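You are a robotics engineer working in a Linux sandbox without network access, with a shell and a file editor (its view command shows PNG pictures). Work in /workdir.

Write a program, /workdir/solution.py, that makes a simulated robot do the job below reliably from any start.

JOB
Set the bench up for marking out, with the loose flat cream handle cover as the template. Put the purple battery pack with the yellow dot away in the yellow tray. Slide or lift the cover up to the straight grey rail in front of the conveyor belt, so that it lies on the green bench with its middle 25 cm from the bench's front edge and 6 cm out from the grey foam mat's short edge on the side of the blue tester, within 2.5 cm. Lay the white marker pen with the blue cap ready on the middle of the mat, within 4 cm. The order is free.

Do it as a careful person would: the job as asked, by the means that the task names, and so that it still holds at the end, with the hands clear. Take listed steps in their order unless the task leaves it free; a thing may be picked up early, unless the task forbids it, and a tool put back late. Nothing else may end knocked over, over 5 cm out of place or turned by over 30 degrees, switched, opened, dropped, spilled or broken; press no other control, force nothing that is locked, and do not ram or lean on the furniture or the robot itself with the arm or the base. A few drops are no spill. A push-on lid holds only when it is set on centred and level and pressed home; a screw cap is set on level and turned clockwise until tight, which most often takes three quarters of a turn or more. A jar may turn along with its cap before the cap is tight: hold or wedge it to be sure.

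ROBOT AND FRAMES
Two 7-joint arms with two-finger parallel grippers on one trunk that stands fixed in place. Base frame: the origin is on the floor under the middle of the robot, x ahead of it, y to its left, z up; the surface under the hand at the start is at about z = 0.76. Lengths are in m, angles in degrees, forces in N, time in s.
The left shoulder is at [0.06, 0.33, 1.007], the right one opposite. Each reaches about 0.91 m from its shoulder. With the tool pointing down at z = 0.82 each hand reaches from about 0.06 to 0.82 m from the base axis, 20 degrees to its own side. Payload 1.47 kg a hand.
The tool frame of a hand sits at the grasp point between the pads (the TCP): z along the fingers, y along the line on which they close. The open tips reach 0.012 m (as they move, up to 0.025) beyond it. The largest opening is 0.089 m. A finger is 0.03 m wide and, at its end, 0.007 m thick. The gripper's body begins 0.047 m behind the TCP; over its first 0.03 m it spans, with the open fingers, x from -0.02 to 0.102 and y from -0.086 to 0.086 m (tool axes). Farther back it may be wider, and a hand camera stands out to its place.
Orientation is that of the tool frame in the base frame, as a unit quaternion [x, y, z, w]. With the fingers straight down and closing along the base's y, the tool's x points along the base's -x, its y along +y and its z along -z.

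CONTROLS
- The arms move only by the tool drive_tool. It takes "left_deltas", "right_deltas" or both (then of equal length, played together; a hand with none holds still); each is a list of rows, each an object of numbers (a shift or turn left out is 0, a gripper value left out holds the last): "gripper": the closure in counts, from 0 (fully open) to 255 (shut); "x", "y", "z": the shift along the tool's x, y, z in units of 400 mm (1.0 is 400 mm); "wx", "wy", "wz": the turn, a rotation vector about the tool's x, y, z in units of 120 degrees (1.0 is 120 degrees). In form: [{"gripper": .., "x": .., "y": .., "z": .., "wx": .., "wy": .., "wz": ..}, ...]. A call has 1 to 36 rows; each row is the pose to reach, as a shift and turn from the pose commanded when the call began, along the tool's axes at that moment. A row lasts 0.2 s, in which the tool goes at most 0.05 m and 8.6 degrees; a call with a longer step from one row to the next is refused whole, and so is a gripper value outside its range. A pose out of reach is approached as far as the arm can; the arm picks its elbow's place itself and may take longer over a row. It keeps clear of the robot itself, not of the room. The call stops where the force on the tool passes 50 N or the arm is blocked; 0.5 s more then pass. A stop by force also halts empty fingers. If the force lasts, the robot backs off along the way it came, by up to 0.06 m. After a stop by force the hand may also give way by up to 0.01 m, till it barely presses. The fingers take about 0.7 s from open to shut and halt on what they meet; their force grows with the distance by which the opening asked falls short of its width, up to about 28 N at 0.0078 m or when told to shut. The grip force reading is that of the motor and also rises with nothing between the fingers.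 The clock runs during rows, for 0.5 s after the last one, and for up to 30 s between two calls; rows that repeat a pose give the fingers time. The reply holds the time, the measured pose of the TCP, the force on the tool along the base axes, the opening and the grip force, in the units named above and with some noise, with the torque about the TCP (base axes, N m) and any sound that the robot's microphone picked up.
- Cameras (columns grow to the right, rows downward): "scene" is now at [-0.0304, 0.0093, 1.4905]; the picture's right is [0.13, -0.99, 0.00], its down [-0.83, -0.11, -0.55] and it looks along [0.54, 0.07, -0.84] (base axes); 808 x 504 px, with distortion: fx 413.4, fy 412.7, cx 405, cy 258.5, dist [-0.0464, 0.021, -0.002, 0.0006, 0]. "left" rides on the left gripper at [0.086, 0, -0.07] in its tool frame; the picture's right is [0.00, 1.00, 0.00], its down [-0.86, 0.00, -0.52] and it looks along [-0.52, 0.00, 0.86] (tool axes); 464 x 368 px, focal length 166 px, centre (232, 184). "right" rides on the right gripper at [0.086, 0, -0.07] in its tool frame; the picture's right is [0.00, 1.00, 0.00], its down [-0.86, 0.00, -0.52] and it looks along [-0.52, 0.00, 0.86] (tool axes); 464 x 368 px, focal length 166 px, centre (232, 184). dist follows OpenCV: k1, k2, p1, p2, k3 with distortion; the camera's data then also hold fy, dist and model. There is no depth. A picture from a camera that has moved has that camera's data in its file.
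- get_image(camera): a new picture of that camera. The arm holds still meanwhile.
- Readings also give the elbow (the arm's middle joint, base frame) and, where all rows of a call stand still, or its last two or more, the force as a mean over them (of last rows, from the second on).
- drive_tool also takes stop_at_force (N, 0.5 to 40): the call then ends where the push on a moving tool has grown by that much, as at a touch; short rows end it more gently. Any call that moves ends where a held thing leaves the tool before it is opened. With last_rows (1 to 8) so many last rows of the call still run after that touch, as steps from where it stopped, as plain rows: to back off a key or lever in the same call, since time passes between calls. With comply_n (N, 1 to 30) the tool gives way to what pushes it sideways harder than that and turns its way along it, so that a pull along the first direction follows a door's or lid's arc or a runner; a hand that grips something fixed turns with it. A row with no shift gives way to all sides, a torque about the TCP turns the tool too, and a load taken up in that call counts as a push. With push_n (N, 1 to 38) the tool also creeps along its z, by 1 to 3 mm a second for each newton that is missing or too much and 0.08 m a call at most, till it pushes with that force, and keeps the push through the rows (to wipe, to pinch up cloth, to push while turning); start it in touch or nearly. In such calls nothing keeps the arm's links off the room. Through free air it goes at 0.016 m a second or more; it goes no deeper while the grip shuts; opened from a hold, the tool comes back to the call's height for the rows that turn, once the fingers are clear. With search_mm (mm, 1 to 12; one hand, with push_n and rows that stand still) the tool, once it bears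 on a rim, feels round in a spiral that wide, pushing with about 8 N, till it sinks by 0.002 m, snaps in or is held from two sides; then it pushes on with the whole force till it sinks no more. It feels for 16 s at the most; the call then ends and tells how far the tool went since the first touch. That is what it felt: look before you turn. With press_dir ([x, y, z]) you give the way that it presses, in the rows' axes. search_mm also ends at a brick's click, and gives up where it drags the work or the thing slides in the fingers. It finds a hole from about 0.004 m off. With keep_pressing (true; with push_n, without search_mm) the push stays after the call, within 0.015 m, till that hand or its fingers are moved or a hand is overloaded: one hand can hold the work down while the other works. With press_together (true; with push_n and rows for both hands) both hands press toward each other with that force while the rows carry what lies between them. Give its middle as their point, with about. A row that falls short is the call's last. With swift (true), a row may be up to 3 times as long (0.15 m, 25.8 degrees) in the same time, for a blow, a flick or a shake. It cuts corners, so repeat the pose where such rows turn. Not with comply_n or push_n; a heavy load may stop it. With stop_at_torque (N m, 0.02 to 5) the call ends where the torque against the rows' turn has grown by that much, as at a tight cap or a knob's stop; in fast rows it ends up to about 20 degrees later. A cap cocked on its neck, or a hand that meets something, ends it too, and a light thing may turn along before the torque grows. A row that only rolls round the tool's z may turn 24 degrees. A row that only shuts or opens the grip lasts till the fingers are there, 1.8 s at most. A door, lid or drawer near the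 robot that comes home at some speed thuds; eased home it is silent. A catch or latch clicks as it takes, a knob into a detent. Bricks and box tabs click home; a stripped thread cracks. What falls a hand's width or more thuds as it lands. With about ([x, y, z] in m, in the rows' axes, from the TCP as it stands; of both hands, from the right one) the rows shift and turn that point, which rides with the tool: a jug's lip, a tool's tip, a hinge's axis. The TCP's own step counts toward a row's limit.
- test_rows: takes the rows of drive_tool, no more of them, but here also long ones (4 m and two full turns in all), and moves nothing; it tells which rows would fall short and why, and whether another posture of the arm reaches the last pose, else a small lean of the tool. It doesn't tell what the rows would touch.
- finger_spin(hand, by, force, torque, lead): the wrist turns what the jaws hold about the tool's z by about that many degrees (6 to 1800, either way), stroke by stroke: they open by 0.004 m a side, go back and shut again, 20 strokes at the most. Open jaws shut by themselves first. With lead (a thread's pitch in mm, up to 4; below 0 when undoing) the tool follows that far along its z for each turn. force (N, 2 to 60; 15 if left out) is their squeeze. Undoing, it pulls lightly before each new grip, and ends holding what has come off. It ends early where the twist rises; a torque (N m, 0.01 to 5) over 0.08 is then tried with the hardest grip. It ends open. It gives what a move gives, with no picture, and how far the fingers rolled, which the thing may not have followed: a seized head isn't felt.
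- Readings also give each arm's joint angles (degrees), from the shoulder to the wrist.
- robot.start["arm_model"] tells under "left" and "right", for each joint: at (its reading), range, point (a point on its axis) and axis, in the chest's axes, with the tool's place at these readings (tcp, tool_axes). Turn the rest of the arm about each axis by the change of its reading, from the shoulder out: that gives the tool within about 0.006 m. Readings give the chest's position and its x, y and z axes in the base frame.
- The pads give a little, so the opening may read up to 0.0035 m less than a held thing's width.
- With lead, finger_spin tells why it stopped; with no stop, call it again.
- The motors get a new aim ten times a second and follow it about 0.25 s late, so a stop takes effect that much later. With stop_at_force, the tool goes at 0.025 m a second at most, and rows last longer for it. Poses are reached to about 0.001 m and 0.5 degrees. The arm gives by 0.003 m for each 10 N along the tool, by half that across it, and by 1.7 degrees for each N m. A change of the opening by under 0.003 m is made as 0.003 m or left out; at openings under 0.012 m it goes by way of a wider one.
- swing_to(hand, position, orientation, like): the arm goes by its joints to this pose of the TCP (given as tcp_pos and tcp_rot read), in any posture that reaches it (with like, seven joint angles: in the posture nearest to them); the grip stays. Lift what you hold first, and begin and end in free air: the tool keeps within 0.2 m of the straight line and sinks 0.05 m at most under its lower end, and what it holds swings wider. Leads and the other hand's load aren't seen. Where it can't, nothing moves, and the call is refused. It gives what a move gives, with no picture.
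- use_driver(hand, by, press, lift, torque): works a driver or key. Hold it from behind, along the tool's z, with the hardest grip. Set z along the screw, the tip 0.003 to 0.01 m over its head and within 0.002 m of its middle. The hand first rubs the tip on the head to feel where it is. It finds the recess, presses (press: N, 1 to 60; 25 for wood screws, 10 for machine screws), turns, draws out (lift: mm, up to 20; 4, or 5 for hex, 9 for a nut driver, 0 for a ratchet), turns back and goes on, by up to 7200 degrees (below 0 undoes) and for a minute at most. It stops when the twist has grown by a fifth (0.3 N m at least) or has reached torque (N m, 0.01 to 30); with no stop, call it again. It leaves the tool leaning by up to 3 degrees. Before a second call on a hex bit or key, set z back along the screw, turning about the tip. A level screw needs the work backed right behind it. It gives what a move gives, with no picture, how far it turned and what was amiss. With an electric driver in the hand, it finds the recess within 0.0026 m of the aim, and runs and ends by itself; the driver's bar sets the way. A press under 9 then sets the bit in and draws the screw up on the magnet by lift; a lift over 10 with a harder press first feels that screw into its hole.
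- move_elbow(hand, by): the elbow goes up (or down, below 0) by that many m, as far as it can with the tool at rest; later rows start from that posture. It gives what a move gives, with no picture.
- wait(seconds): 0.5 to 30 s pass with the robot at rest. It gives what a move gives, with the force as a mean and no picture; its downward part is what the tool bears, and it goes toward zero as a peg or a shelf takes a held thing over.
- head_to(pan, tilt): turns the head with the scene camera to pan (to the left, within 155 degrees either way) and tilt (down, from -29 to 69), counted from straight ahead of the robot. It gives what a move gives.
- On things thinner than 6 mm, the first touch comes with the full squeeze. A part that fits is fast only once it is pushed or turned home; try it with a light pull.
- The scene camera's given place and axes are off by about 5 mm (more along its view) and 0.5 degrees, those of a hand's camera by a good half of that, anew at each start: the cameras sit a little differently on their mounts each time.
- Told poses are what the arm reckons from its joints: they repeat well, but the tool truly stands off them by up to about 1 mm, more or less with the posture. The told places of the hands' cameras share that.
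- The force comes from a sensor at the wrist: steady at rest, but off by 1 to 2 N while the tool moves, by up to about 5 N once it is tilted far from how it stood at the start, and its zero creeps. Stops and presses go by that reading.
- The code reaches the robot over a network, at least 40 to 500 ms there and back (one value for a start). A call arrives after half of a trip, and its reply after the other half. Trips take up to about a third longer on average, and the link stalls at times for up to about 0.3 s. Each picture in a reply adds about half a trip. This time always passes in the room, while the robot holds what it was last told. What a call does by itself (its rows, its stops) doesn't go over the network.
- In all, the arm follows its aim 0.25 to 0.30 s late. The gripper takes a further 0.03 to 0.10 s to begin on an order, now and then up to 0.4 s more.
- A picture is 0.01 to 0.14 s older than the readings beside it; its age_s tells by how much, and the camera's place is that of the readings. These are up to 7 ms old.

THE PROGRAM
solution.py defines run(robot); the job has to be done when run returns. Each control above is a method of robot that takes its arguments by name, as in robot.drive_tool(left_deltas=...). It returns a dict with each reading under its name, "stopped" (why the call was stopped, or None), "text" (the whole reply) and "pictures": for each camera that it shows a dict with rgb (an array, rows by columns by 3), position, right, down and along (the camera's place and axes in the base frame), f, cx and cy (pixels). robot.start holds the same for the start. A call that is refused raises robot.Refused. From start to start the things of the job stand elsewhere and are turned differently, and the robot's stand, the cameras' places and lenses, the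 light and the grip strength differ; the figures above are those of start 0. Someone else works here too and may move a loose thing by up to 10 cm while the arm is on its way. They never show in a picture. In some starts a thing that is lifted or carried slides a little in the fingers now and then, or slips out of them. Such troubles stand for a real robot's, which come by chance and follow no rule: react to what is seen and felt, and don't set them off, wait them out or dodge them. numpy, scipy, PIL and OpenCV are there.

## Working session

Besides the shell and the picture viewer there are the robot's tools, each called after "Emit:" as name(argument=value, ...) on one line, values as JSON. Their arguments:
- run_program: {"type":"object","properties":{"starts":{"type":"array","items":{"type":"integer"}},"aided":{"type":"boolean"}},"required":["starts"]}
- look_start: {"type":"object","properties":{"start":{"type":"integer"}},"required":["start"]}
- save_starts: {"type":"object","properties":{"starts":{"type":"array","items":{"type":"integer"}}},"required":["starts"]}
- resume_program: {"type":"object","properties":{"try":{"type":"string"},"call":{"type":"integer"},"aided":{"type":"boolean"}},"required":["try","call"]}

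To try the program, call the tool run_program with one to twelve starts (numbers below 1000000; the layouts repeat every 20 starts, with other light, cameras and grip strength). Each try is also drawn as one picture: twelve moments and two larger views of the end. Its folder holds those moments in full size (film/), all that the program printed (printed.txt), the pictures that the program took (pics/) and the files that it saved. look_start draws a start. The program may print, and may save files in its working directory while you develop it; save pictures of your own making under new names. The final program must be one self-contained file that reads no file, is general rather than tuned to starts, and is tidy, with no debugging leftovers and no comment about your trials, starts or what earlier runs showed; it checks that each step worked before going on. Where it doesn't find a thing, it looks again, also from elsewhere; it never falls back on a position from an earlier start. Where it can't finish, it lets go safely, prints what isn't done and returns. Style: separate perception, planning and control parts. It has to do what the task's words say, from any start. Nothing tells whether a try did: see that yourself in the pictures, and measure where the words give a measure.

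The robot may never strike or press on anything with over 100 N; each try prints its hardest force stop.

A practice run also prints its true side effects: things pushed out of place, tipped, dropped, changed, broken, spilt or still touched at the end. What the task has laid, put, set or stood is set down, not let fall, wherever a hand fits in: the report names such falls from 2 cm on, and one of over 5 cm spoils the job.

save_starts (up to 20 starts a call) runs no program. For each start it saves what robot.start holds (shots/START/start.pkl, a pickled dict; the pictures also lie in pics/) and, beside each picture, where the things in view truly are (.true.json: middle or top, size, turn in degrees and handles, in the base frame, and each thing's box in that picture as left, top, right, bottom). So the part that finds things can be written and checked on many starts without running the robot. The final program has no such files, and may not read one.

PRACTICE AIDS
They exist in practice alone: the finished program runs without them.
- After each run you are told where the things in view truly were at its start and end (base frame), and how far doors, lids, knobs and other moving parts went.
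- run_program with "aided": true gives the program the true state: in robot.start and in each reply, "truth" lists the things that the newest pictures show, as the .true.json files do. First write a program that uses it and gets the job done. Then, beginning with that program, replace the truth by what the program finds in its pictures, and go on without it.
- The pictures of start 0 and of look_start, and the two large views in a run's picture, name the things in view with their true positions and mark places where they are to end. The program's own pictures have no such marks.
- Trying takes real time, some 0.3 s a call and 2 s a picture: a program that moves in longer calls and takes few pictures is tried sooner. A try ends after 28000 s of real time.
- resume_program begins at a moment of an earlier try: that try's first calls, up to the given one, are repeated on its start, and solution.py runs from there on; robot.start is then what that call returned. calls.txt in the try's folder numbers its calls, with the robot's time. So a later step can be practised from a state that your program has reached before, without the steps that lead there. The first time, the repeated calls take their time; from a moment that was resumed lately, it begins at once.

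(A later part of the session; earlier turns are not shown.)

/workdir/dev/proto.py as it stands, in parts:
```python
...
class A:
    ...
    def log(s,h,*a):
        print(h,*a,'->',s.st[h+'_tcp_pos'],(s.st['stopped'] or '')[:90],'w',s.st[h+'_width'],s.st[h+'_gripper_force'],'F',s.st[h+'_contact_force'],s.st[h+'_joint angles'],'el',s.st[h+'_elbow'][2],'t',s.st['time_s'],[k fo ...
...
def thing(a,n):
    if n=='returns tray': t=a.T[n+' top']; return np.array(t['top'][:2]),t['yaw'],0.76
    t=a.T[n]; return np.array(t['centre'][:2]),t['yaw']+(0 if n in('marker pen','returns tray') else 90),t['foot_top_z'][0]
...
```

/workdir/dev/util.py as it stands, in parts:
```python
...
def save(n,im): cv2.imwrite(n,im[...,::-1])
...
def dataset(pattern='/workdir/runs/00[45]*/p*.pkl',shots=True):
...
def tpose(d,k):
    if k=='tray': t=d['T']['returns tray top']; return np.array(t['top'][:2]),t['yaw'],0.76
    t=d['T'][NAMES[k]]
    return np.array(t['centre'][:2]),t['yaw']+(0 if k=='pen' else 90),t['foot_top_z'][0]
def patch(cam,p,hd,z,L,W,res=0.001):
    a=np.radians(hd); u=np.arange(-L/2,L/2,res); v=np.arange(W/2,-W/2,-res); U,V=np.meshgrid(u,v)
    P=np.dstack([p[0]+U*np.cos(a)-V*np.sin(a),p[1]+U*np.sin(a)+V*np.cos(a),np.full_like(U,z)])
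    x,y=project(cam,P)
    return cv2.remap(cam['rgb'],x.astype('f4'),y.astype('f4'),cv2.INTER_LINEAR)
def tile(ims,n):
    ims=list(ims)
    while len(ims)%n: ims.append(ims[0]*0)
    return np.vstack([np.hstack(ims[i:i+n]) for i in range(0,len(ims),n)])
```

View /workdir/dev/o.png

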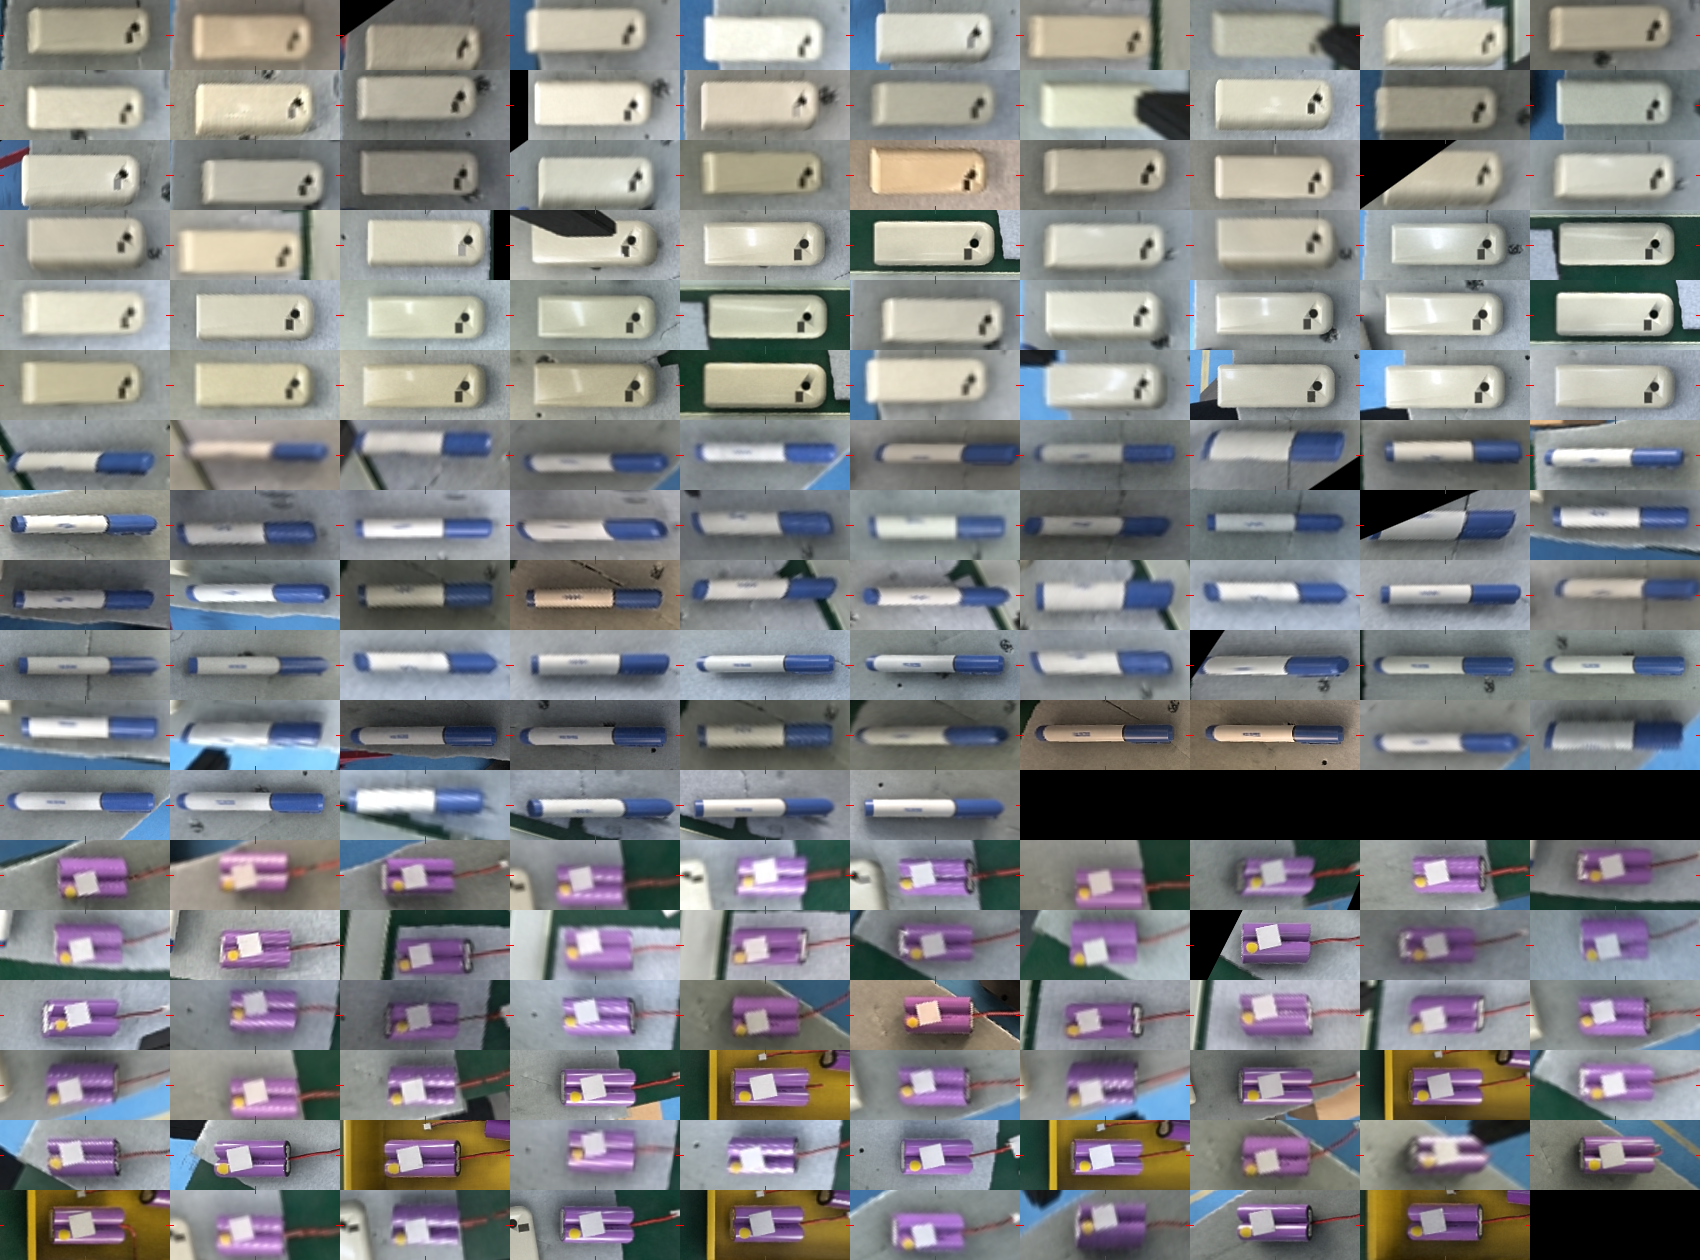

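```bash
cd /workdir; cat > dev/part0.py <<'E'
"""Set the bench up for marking out: pack into the tray, cover to the rail, pen on the mat.

Lengths are in metres and angles in degrees, in the robot's base frame. A heading is the
direction of a thing's long axis; a yaw is the direction of the tool's x axis (camera side).
"""
from collections import namedtuple

import cv2
import numpy as np
from scipy.spatial.transform import Rotation

# ----------------------------------------------------------------------------------------
# The job, the things and the robot
# ----------------------------------------------------------------------------------------

COVER_FROM_FRONT = 0.25
COVER_FROM_MAT = 0.06

BENCH_Z = 0.76
MAT_Z = 0.765
TRAY_FLOOR_Z = 0.764
FLAP_Z = 0.93
WORK_AREA = (0.22, 0.80, -0.55, 0.55)

Thing = namedtuple("Thing", "name length width height")
PACK = Thing("yellow dotted pack", 0.066, 0.036, 0.018)
OTHER_PACK = Thing("other pack", 0.066, 0.036, 0.018)
COVER = Thing("handle cover", 0.117, 0.044, 0.011)
PEN = Thing("marker pen", 0.135, 0.018, 0.018)
TRAY = Thing("yellow tray", 0.21, 0.11, 0.03)
MAT = Thing("foam mat", 0.40, 0.27, 0.005)
LEAD_LENGTH = 0.065

SHOULDER = {"left": np.array([0.06, 0.33, 1.007]), "right": np.array([0.06, -0.33, 1.007])}
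SIDE = {"left": 1, "right": -1}
FULL_OPENING = 0.0888
FINGER_WIDTH = 0.03
FINGER_THICKNESS = 0.008


class Pose(namedtuple("Pose", "x y heading")):
    """A place and direction on the bench."""

    @property
    def xy(self):
        return np.array([self.x, self.y])

    def point(self, local):
        """Base-frame place of points given along and across the heading."""
        return self.xy + np.asarray(local) @ axes(self.heading)

    def local(self, points):
        """Base-frame points, measured along and across the heading."""
        return (np.asarray(points) - self.xy) @ axes(self.heading).T

    def moved(self, along=0.0, across=0.0, turn=0.0):
        return Pose(*self.point([along, across]), self.heading + turn)


def axes(heading):
    c, s = np.cos(np.radians(heading)), np.sin(np.radians(heading))
    return np.array([[c, s], [-s, c]])


def wrap(angle, period=360.0):
    return (angle + period / 2) % period - period / 2


def distance(a, b):
    return float(np.hypot(a[0] - b[0], a[1] - b[1]))


def grid(x0, x1, y0, y1, step):
    """Points spread evenly over a rectangle, its edges included."""
    xs = np.linspace(x0, x1, int(round(abs(x1 - x0) / step)) + 1)
    ys = np.linspace(y0, y1, int(round(abs(y1 - y0) / step)) + 1)
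    return np.stack(np.meshgrid(xs, ys, indexing="ij"), axis=-1).reshape(-1, 2)


def around(place, radius):
    return place[0] - radius, place[0] + radius, place[1] - radius, place[1] + radius


def tip_reach(opening):
    """How far the fingertips stand out beyond the TCP; the linkage swings them on an arc."""
    return float(np.interp(opening, [0.0, 0.019, 0.04, 0.051, 0.061, 0.075, FULL_OPENING],
                           [0.0243, 0.0252, 0.024, 0.0227, 0.0208, 0.0174, 0.0121]))


E
cat > dev/part1.py <<'E'
# ----------------------------------------------------------------------------------------
# Perception: pictures, top views and the shapes that are looked for in them
# ----------------------------------------------------------------------------------------

class Picture:
    """A camera picture as colour layers that do not depend on exposure or colour cast."""

    def __init__(self, data, hand=None, correction=(0.0, 0.0)):
        self.data = data
        self.position = np.asarray(data["position"], float) + [*correction, 0.0]
        self.axes = np.array([data["right"], data["down"], data["along"]], float)
        rgb = cv2.GaussianBlur(np.asarray(data["rgb"], np.float32), (0, 0), 0.6)
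        r, g, b = np.moveaxis(rgb / self._grey(rgb) + 0.05, 2, 0)
        light = np.log((r + g) / 2)
        cream = light - np.log(b)
        self.layers = {
            "light": light,
            "cream": cream,
            "purple": np.clip(np.log(np.minimum(r, b) / g) / 0.3, 0, 1),
            "blue": np.clip(np.log(b / np.maximum(r, g)) / 0.5, 0, 1),
            "yellow": np.clip(np.log(np.minimum(r, g) / b) / 0.7, 0, 1),
            "green": np.clip(np.log(g / np.maximum(r, 0.95 * b)) / 0.15, 0, 1),
            "red": np.clip(np.log(r / np.maximum(g, b)) / 0.4, 0, 1),
            "grey": (np.clip(2 - np.log(np.max([r, g, b], 0) / np.min([r, g, b], 0)) / 0.17, 0, 1)
                     * np.clip(light / 0.3 + 3, 0, 1)),
            "seen": self._unhidden(rgb.shape[:2], hand),
        }

    @staticmethod
    def _grey(rgb):
        """The colour that grey surfaces have here: the commonest among the pale pixels."""
        pixels = rgb[::2, ::2].reshape(-1, 3) + 1.0
        chroma = np.log(pixels[:, [0, 2]] / pixels[:, [1]])
        level = pixels.mean(axis=1)
        pale = ((np.abs(chroma).max(axis=1) < 0.35) & (pixels.max(axis=1) < 252)
                & (level > 0.45 * np.percentile(level, 95)))
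        if pale.sum() < 100:
            return np.full(3, np.percentile(level, 75), np.float32)
        counts, red, blue = np.histogram2d(*chroma[pale].T, 35, [[-0.35, 0.35]] * 2)
        i, j = np.unravel_index(cv2.GaussianBlur(counts, (0, 0), 1.5).argmax(), counts.shape)
        near = np.abs(chroma - [red[i] + 0.01, blue[j] + 0.01]).max(axis=1) < 0.08
        return np.median(pixels[pale & near], axis=0).astype(np.float32)

    def _unhidden(self, shape, hand):
        """One where the room is seen, zero where the camera looks at its own hand."""
        seen = np.ones(shape, np.uint8)
        if hand is not None:
            position, rotation, opening = hand
            inner, tip = opening / 2 - 0.001, tip_reach(opening) + 0.001
            parts = [(0.024, [(y, z) for y in (-0.09, 0.09) for z in (-0.045, -0.09)])]
            for s in (-1, 1):
                parts.append((0.017, [(s * inner, tip), (s * (inner + 0.01), tip),
                                      (s * inner, tip - 0.05), (s * (inner + 0.017), tip - 0.05)]))
                parts.append((0.015, [(s * inner, tip - 0.04), (s * (inner + 0.025), tip - 0.035),
                                      (s * (inner + 0.045), -0.05), (s * 0.02, -0.06)]))
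            for half, outline in parts:
                corners = [(x, y, z) for x in (-half, half) for y, z in outline]
                pixels = np.stack(self.project(position + rotation.apply(corners)), axis=-1)
                cv2.fillConvexPoly(seen, cv2.convexHull(pixels.round().astype(np.int32)), 0)
        return seen.astype(np.float32)

    def project(self, points):
        """Column and row of base-frame points; far outside for what lies out of view."""
        x, y, z = np.moveaxis(((points - self.position) @ self.axes.T).astype(np.float32), -1, 0)
        x, y = x / np.maximum(z, 1e-3), y / np.maximum(z, 1e-3)
        if self.data.get("dist") is not None:
            k1, k2, p1, p2, k3 = (float(k) for k in self.data["dist"])
            x, y = np.clip(x, -2, 2), np.clip(y, -2, 2)
            r2 = x * x + y * y
            scale = 1 + r2 * (k1 + r2 * (k2 + r2 * k3))
            x, y = (x * scale + 2 * p1 * x * y + p2 * (r2 + 2 * x * x),
                    y * scale + 2 * p2 * x * y + p1 * (r2 + 2 * y * y))
        f = float(self.data["f"])
        column = np.where(z > 1e-3, float(self.data["cx"]) + f * x, -1e3)
        row = float(self.data["cy"]) + float(self.data.get("fy", f)) * y
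        return np.clip(column, -1e3, 2e3), np.clip(row, -1e3, 2e3)

    def read(self, layer, places, z):
        """A layer's values at a table of places (rows, columns, 2) that lie at height z."""
        points = np.concatenate([places, np.full((*places.shape[:2], 1), z)], axis=2)
        return self.lookup(layer, self.project(points))

    def lookup(self, layer, pixels):
        return cv2.remap(self.layers[layer], *pixels, cv2.INTER_LINEAR)


class TopView:
    """A picture redrawn as seen from straight above, true to scale at one height."""

    def __init__(self, picture, area, z, step):
        self.picture, self.step = picture, step
        self.corner = np.array([area[0], area[2]])
        x, y = np.meshgrid(np.arange(area[0], area[1], step), np.arange(area[2], area[3], step),
                           indexing="ij")
        self.pixels = picture.project(np.dstack([x, y, np.full_like(x, z)]))
        self.seen = (picture.lookup("seen", self.pixels) > 0.99).astype(np.float32)
        self.layers = {}

    def mean(self, layer, centres, offsets):
        """Mean of a layer over the offsets from each centre; NaN where that is mostly unseen."""
        if layer not in self.layers:
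            self.layers[layer] = self.picture.lookup(layer, self.pixels) * self.seen
        strides = [self.seen.shape[1], 1]
        index = (np.rint((centres - self.corner) / self.step).astype(int) @ strides)[:, None]
        index = index + np.rint(offsets / self.step).astype(int) @ strides
        seen = self.seen.take(index).sum(axis=1)
        total = self.layers[layer].take(index).sum(axis=1)
        return np.where(seen >= 0.4 * len(offsets), total / np.maximum(seen, 1), np.nan)


class Fitter:
    """Rates poses of a shape within an area of a picture."""

    def __init__(self, picture, thing, area, base_z, step, spacing):
        margin = np.hypot(thing.length, thing.width) / 2 + 0.04
        self.area = np.add(area, [-margin, margin, -margin, margin])
        self.picture, self.thing, self.base_z = picture, thing, base_z
        self.step, self.spacing = step, spacing
        self.views = {}

    def rate(self, shape, centres, heading):
        def mean(layer, box, level=0.6):
            if level not in self.views:
                z = self.base_z + level * self.thing.height
                self.views[level] = TopView(self.picture, self.area, z, self.step)
            offsets = grid(*box, self.spacing) @ axes(heading)
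            return self.views[level].mean(layer, centres, offsets)
        return np.nan_to_num(shape(mean), nan=-1.0)


def borders(thing, near, far):
    """The four strips from near to far outside a thing's outline (inside it if negative)."""
    a, b = thing.length / 2, thing.width / 2
    along, across = 0.85 * a, 0.7 * b
    return [(-along, along, b + near, b + far), (-along, along, -b - far, -b - near),
            (a + near, a + far, -across, across), (-a - far, -a - near, -across, across)]


def contrasts(mean, layer, thing, depth):
    """By how much a layer is higher just inside each of a thing's four sides than outside."""
    return np.array([mean(layer, inner) - mean(layer, outer) for inner, outer
                     in zip(borders(thing, -depth, -0.001), borders(thing, 0.001, depth))])


def cover_shape(mean):
    """A plain oblong, lighter and creamier than its surroundings on all four sides."""
    sides = contrasts(mean, "light", COVER, 0.008) + 2 * contrasts(mean, "cream", COVER, 0.008)
    sides = np.tanh(sides / 0.5)
    halves = [(-0.05, -0.005, -0.012, 0.012), (0.005, 0.05, -0.012, 0.012)]
    cream = np.array([mean("cream", half) for half in halves])
    light = np.array([mean("light", half) for half in halves])
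    plain = (np.clip(cream.min(axis=0) / 0.08 + 0.25, 0, 1)
             * np.clip((0.45 - cream.max(axis=0)) / 0.1, 0, 1)
             * np.clip(light.min(axis=0) / 0.25 + 2, 0, 1))
    return plain * (0.6 * sides.min(axis=0) + 0.4 * sides.mean(axis=0))


def pen_shape(mean):
    """A blue cap at the head of a white barrel that ends in a blue plug."""
    cap = mean("blue", (0.022, 0.065, -0.007, 0.007))
    flanks = np.array([mean("blue", (0.022, 0.065, s * 0.011, s * 0.017)) for s in (-1, 1)])
    ahead = np.nan_to_num(mean("blue", (0.07, 0.078, -0.006, 0.006)))
    barrel = (-0.056, 0.014, -0.005, 0.005)
    white = mean("light", barrel) - np.mean(
        [mean("light", (-0.056, 0.014, s * 0.01, s * 0.015)) for s in (-1, 1)], axis=0)
    plug = np.nan_to_num(mean("blue", (-0.067, -0.062, -0.004, 0.004))
                         - mean("blue", (-0.067, -0.062, 0.012, 0.016)))
    pale = np.clip(mean("light", barrel) / 0.25 + 2.5, 0, 1) * (1 - mean("blue", barrel))
    head = np.clip(cap - flanks.mean(axis=0) - 0.3 * ahead, 0, 1)
    return head * pale * (0.6 + 0.3 * np.tanh(white / 0.3) + 0.3 * plug)


def pack_shape(mean):
    """A purple oblong."""
    sides = contrasts(mean, "purple", PACK, 0.008)
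    return 0.3 * sides.min(axis=0) + 0.7 * sides.mean(axis=0)


def dotted_pack_shape(mean):
    """A purple oblong with a yellow dot by its white label; the lead is at its head."""
    dot = mean("yellow", (-0.025, -0.019, -0.012, -0.006), 0.9)
    return pack_shape(mean) * np.clip(dot / 0.25, 0, 1)


def tray_shape(mean):
    """A yellow rim over a somewhat smaller yellow base."""
    rim = np.array([mean("yellow", box, 1.0) for box in borders(TRAY, -0.005, 0.0)])
    base = np.array([mean("yellow", box, 0.0) for box in borders(TRAY, -0.012, -0.008)[2:]])
    beyond = np.array([np.minimum(mean("yellow", high, 1.0), mean("yellow", low, 0.0)) for high, low
                       in zip(borders(TRAY, 0.002, 0.008), borders(TRAY, -0.005, 0.001))])
    sides = rim - np.nan_to_num(beyond)
    return (0.3 * sides.min(axis=0) + 0.7 * sides.mean(axis=0)) * np.nan_to_num(base, nan=1).mean(0)


def mat_shape(mean):
    """A grey oblong that stands out from the bench at both of its short edges."""
    sides = contrasts(mean, "grey", MAT, 0.02)
    return 0.5 * sides[2:].min(axis=0) + 0.5 * sides.mean(axis=0)


Looks = namedtuple("Looks", "shape period least")
LOOKS = {
    PACK: Looks(dotted_pack_shape, 360, 0.25),
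    OTHER_PACK: Looks(pack_shape, 180, 0.3),
    COVER: Looks(cover_shape, 180, 0.25),
    PEN: Looks(pen_shape, 360, 0.2),
    TRAY: Looks(tray_shape, 180, 0.5),
    MAT: Looks(mat_shape, 180, 0.4),
}


def search(picture, thing, area, base_z, allowed=None, headings=None):
    """The best rated pose of a thing with its middle in the area, and that rating."""
    shape, period, _ = LOOKS[thing]
    scale = 2 if thing.length > 0.2 else 1
    centres = grid(*area, 0.004 * scale)
    if allowed is not None:
        centres = centres[allowed(centres)]
    if len(centres) == 0:
        return None, -1.0
    if headings is None:
        headings = np.arange(0, period, 7.5)
    coarse = Fitter(picture, thing, area, base_z, 0.002, 0.007 * scale)
    ratings = np.array([coarse.rate(shape, centres, heading) for heading in headings])
    results = []
    for _ in range(3):
        i, j = np.unravel_index(ratings.argmax(), ratings.shape)
        if results and ratings[i, j] < 0.6 * results[0][1]:
            break
        results.append(refine(picture, thing, Pose(*centres[j], headings[i]), base_z, scale))
        ratings[:, np.linalg.norm(centres - centres[j], axis=1) < 0.025] = -1.0
    return max(results, key=lambda result: result[1])


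def refine(picture, thing, pose, base_z, scale):
    """The middle of the best rated poses near a rough one, and their rating."""
    area = around(pose, 0.007 * scale)
    centres = grid(*area, 0.001 * scale)
    headings = pose.heading + np.arange(-9, 9.1, 1.5)
    fine = Fitter(picture, thing, area, base_z, 0.001, 0.003 * scale)
    ratings = np.array([fine.rate(LOOKS[thing].shape, centres, heading) for heading in headings])
    best = ratings.max()
    weights = np.exp((ratings - best) / (0.02 * max(best, 0.1)))
    weights /= weights.sum()
    return Pose(*(weights.sum(axis=0) @ centres), weights.sum(axis=1) @ headings), float(best)


def find(picture, thing, area, base_z, allowed=None, headings=None):
    """The pose of a thing with its middle in the area, or None if it is not seen there."""
    pose, rating = search(picture, thing, area, base_z, allowed, headings)
    return pose if rating >= LOOKS[thing].least else None


E
cat > dev/ev.py <<'E'
import sys,time; sys.path.insert(0,'/workdir/dev')
from util import dataset,tpose,save,tile,patch
exec(open('/workdir/dev/part0.py').read()+open('/workdir/dev/part1.py').read())
def mk(d):
    c=d['cam']; s=d['state']
    hand=None if c=='scene' else (np.array(s[c+'_tcp_pos']),Rotation.from_quat(s[c+'_tcp_rot']),s[c+'_width'])
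    return Picture(d['pic'],hand)
TH={'pack':PACK,'cover':COVER,'pen':PEN,'tray':TRAY}
E
python3 - <<'E'
import sys; sys.path.insert(0,'/workdir/dev')
from ev import *
D=dataset(); print(len(D))
sel=[d for d in D if d['id'] in('s10left','005_10/p05_right_gripped','005_14/p11_right_hover','005_10/p23_left_lifted','s19scene')]
print([d['id'] for d in sel])
ims=[]
for d in sel:
    P=mk(d); f=lambda a:cv2.resize(a,(232,184))
    rgb=d['pic']['rgb'].copy(); rgb[cv2.Canny((P.layers['seen']*255).astype('u1'),50,100)>0]=(255,0,0)
    row=[f(rgb)]+[f(np.dstack([np.clip(v*255,0,255).astype('u1')]*3)) for v in [P.layers['cream']*3+.3]+[P.layers[k] for k in('purple','blue','yellow','green','grey')]]
    ims.append(np.hstack(row))
save('dev/o.png',np.vstack(ims))
E
```

```text
256
['s10left', 's19scene', '005_10/p05_right_gripped', '005_14/p11_right_hover']
```

View /workdir/dev/o.png

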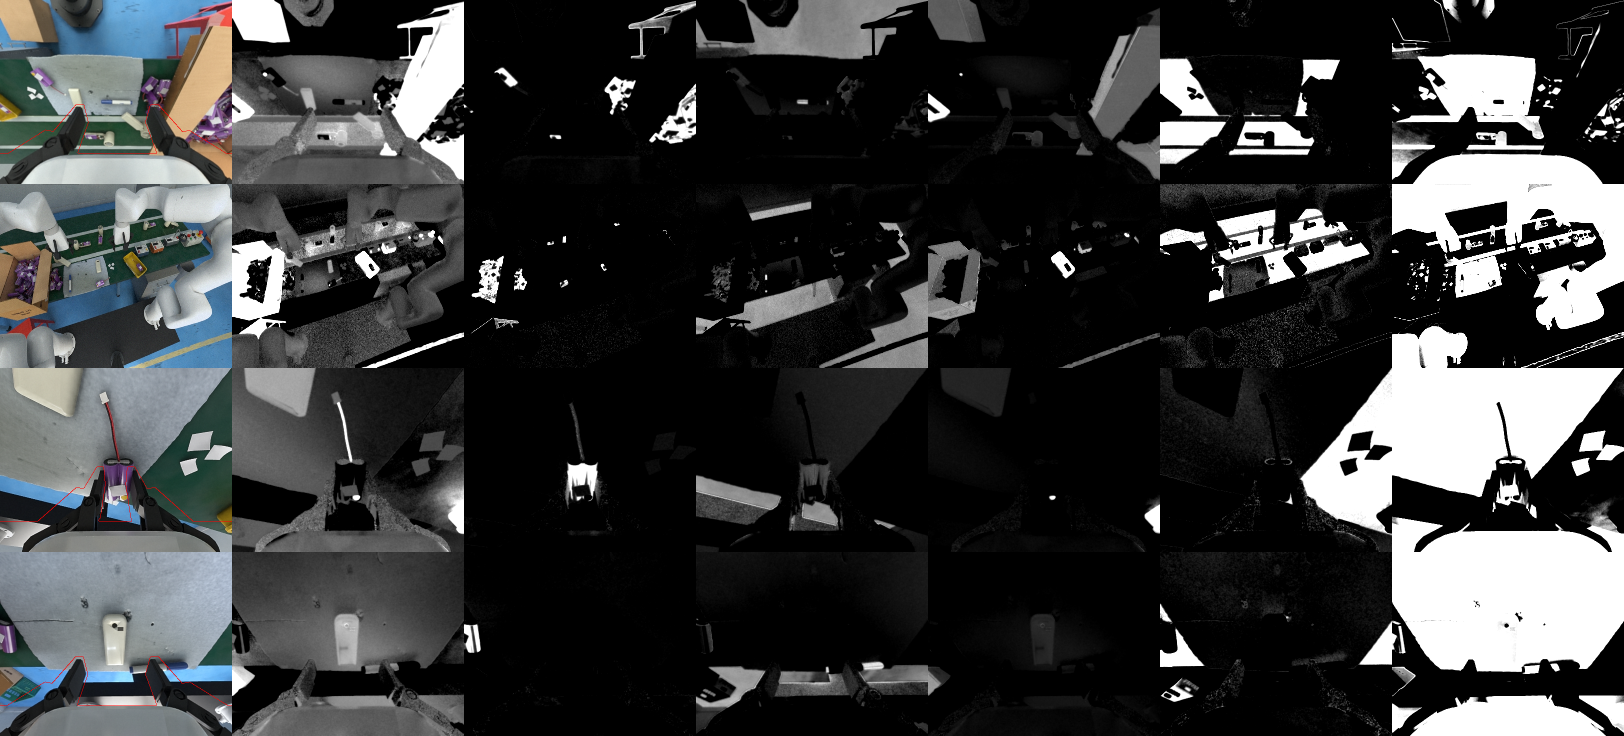

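```bash
cd /workdir; cat > dev/ev1.py <<'E'
from ev import *
from multiprocessing import Pool
cv2.setNumThreads(1)
D=[d for d in dataset(*(sys.argv[2:3])) if d['tag'] not in('gripped','lifted','over','carry')]
def one(i):
    d=D[i]; P=mk(d); out=[]
    m=np.array(d['T']['foam mat top']['top'][:2])
    area=(m[0]-0.14,m[0]+0.15,m[1]-0.62,m[1]+0.21)
    for k in sys.argv[1].split(','):
        th=TH[k]; p,hd,z=tpose(d,k); t=time.time()
        z0=BENCH_Z if k=='tray' else 0.763
        pose,r=search(P,th,area,z0); dt=time.time()-t
        _,rf=search(P,th,area,z0,lambda c:np.linalg.norm(c-p,axis=1)>(0.05))
        pts=Pose(*p,hd).point(grid(-th.length/2-.008,th.length/2+.008,-th.width/2-.008,th.width/2+.008,0.005))
        vis=P.read('seen',pts[None],z+th.height*0.6).mean()
        e=Pose(*p,hd).local(pose.xy)*1000
        out.append((k,d['id'],d['cam'],d['tag'],vis,r,rf,e[0],e[1],wrap(pose.heading-hd,LOOKS[th].period),dt,np.linalg.norm(np.array(d['state'].get(d['cam']+'_tcp_pos',[9,9])[:2])-p)))
    return out
R=sum(Pool(2).map(one,range(len(D))),[])
for k in sys.argv[1].split(','):
    A=[r for r in R if r[0]==k]; least=LOOKS[TH[k]].least
    print('==',k,'time',np.mean([r[10] for r in A]).round(2))
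    for name,B in [('scene',[r for r in A if r[2]=='scene']),('hand',[r for r in A if r[2]!='scene' and r[4]>0.97]),('near',[r for r in A if r[4]>0.9 and r[11]<0.1 and r[3] in('hover','placed')])]:
        B=[r for r in B if np.hypot(r[7],r[8])<30]
        if B: print(name,len(B),'rating pct',np.percentile([r[5] for r in B],[0,10,50]).round(2),'err rms',np.sqrt(np.mean([np.square(r[7:10]) for r in B],0)).round(1),'max',np.abs([r[7:10] for r in B]).max(0).round(1))
    print('false',sorted([(round(r[6],2),r[1]) for r in A])[::-1][:5])
    bad=[r for r in A if (r[4]>0.97 and r[5]<least) or (r[5]>=least and (np.hypot(r[7],r[8])>25 or abs(r[9])>12))]
    for r in bad[:14]: print('  BAD',r[1],'vis %.2f r %.2f false %.2f e %.0f %.0f %.0f'%r[4:10])
    print('  nbad',len(bad))
E
cd dev; time python3 ev1.py pack,cover,pen,tray
```

```text
== pack time 0.6
scene 14 rating pct [0.5  0.51 0.54] err rms [4.6 6.5 1.4] max [ 8.7 12.   2.3]
hand 68 rating pct [0.03 0.45 0.55] err rms [4.1 2.4 1.7] max [11.1  5.4  6.5]
near 14 rating pct [0.45 0.47 0.57] err rms [4.9 2.3 1.1] max [8.4 3.9 2.7]
false [(0.68, '005_10/p10_left_gate'), (0.65, '005_10/p03_right_gate'), (0.6, '005_10/p02_right_survey'), (0.58, 's5right'), (0.58, 's13scene')]
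  BAD s0scene vis 1.00 r 0.58 false 0.58 e -342 -132 -66
  BAD s1scene vis 1.00 r 0.56 false 0.56 e 421 228 145
  BAD s2scene vis 1.00 r 0.52 false 0.52 e 309 101 130
  BAD s2left vis 1.00 r 0.47 false 0.47 e 326 107 128
  BAD s2right vis 1.00 r 0.52 false 0.52 e 319 110 130
  BAD s3scene vis 1.00 r 0.56 false 0.56 e -402 16 -77
  BAD s3left vis 1.00 r 0.03 false 0.00 e -2 -2 -3
  BAD s3right vis 1.00 r 0.50 false 0.50 e -409 13 -76
  BAD s4scene vis 1.00 r 0.51 false 0.51 e 299 115 -162
  BAD s5scene vis 1.00 r 0.57 false 0.57 e 173 -392 87
  BAD s5right vis 1.00 r 0.58 false 0.58 e 160 -399 87
  BAD s7scene vis 1.00 r 0.57 false 0.57 e -429 -330 -7
  BAD s7right vis 0.00 r 0.41 false 0.41 e -435 -328 -5
  BAD s9scene vis 1.00 r 0.50 false 0.50 e -217 -73 -46
  nbad 47
== cover time 0.86
scene 2 rating pct [0.75 0.76 0.77] err rms [8.  3.  0.4] max [9.2 3.5 0.6]
hand 71 rating pct [0.5  0.67 0.75] err rms [3.5 3.2 0.6] max [9.6 6.9 1.9]
near 17 rating pct [0.5  0.6  0.86] err rms [3.4 2.9 0.7] max [5.8 5.8 1.6]
false [(0.95, 's0scene'), (0.94, 's8scene'), (0.94, 's5scene'), (0.94, 's3scene'), (0.94, 's18scene')]
  BAD s0scene vis 1.00 r 0.95 false 0.95 e 144 -720 85
  BAD s0right vis 0.96 r 0.86 false 0.86 e 124 -734 81
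  BAD s1scene vis 1.00 r 0.82 false 0.82 e 114 -662 81
  BAD s2scene vis 1.00 r 0.91 false 0.91 e 164 -495 85
  BAD s3scene vis 1.00 r 0.94 false 0.94 e 151 -511 85
  BAD s4scene vis 1.00 r 0.89 false 0.89 e -4 -537 86
  BAD s4left vis 0.80 r 0.45 false 0.44 e -0 3 12
  BAD s4right vis 0.93 r 0.77 false 0.77 e 7 -550 78
  BAD s5scene vis 1.00 r 0.94 false 0.94 e 166 -553 85
  BAD s5right vis 0.91 r 0.84 false 0.84 e 145 -555 81
  BAD s6scene vis 1.00 r 0.91 false 0.91 e 73 -609 86
  BAD s6right vis 1.00 r 0.77 false 0.77 e 59 -629 82
  BAD s7scene vis 1.00 r 0.92 false 0.92 e -0 -477 86
  BAD s7right vis 1.00 r 0.90 false 0.90 e -23 -504 83
  nbad 86
== pen time 0.81
scene 39 rating pct [0.27 0.42 0.57] err rms [5.9 5.9 1.1] max [12.9 12.   2.9]
hand 82 rating pct [0.29 0.45 0.64] err rms [3.  2.6 1. ] max [13.3  7.   3. ]
near 14 rating pct [0.57 0.62 0.72] err rms [1.8 1.9 0.5] max [3.9 3.8 1.4]
false [(0.53, '005_16/p24_left_hover'), (0.51, '005_2/p28_left_placed'), (0.49, 's9left'), (0.49, 's16left'), (0.49, '005_2/p29_left_after')]
  BAD s2right vis 0.57 r 0.23 false 0.23 e 42 30 -120
  BAD s3left vis 1.00 r 0.12 false 0.12 e 191 -157 -104
  BAD s9left vis 0.47 r 0.49 false 0.49 e 86 -5 177
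  BAD s19right vis 0.21 r 0.27 false 0.27 e 88 -3 -169
  BAD 004_4/p09_right_placed vis 0.00 r 0.21 false 0.21 e 162 509 80
  BAD 004_4/p18_right_after vis 0.00 r 0.28 false 0.28 e 154 395 97
  BAD 005_1/p09_right_after vis 0.20 r 0.30 false 0.30 e -82 -12 37
  BAD 005_1/p15_left_placed vis 0.68 r 0.26 false 0.26 e 83 -9 -178
  BAD 005_10/p09_right_after vis 0.00 r 0.30 false 0.30 e 711 -154 16
  BAD 005_14/p21_right_placed vis 0.00 r 0.29 false 0.29 e 275 -38 -21
  BAD 005_14/p22_right_after vis 0.46 r 0.47 false 0.47 e 87 -4 169
  BAD 005_16/p09_right_after vis 0.00 r 0.23 false 0.23 e 260 -234 173
  BAD 005_16/p17_right_hover vis 0.09 r 0.31 false 0.31 e 2 -105 167
  BAD 005_2/p03_right_gate vis 0.08 r 0.20 false 0.20 e 183 134 1
  nbad 19
== tray time 0.18
scene 39 rating pct [0.27 0.31 0.36] err rms [6.5 9.9 1. ] max [16.  20.1  2.4]
hand 44 rating pct [0.25 0.29 0.37] err rms [5.5 5.7 1.2] max [11.8 11.7  4.8]
near 5 rating pct [0.38 0.38 0.42] err rms [4.6 4.2 0.4] max [6.5 7.2 0.5]
false [(0.33, '005_10/p03_right_gate'), (0.28, '004_4/p26_scene_end'), (0.25, '005_2/p30_scene_end'), (0.25, '005_2/p22_right_after'), (0.25, '005_2/p15_scene_lost')]
  BAD s0scene vis 1.00 r 0.35 false 0.13 e -7 -10 -1
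  BAD s0right vis 1.00 r 0.44 false 0.12 e 2 -4 0
  BAD s1scene vis 1.00 r 0.43 false 0.12 e 2 -6 -0
  BAD s1right vis 1.00 r 0.39 false 0.12 e 1 -2 -0
  BAD s2scene vis 1.00 r 0.43 false 0.21 e 4 -10 -1
  BAD s2left vis 1.00 r 0.41 false 0.23 e 6 11 0
  BAD s2right vis 1.00 r 0.37 false 0.14 e 1 -5 -2
  BAD s3scene vis 1.00 r 0.36 false 0.14 e 8 -12 -1
  BAD s3right vis 1.00 r 0.44 false 0.11 e 3 -6 -0
  BAD s4scene vis 1.00 r 0.33 false 0.24 e 9 -13 -1
  BAD s4right vis 1.00 r 0.34 false 0.13 e 4 -8 -0
  BAD s5scene vis 1.00 r 0.36 false 0.11 e 1 4 -0
  BAD s5right vis 1.00 r 0.45 false 0.11 e 0 -10 -0
  BAD s6scene vis 1.00 r 0.30 false 0.12 e 12 17 -0
  nbad 81
real	7m28.647s
user	14m45.356s
sys	0m1.929s
```

```bash
cd /workdir/dev; python3 - <<'E'
from ev import *
D=dataset()
ims=[]
for d in D:
    if d['id'] in('004_4/p09_right_placed','005_1/p08_right_placed','005_7/p09_right_after','005_14/p07_right_over','005_16/p01_scene_survey','005_10/p08_right_placed'):
        p,hd,z=tpose(d,'tray')
        for zz,(a,b) in [(0.79,(0.105,0.055)),(0.762,(0.097,0.047))]:
            im=patch(d['pic'],p,hd,zz,0.27,0.16,0.0006)[:266,:450].copy()
            cv2.rectangle(im,(int(225-a/.0006),int(133-b/.0006)),(int(225+a/.0006),int(133+b/.0006)),(255,0,0),1)
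            ims.append(im)
A=tile(ims,4)
ims=[]
for d in D:
    if d['tag']=='hover' and 'p04' in d['id']:
        p,hd,z=tpose(d,'pack')
        im=patch(d['pic'],p,hd,z+0.016,0.09,0.06,0.0004)[:150,:225].copy()
        cv2.rectangle(im,(int(112-.033/.0004),int(75-.018/.0004)),(int(112+.033/.0004),int(75+.018/.0004)),(255,0,0),1)
        ims.append(im)
save('o.png',np.vstack([A,tile(ims,8)]))
E
```

```text
(no output)
```

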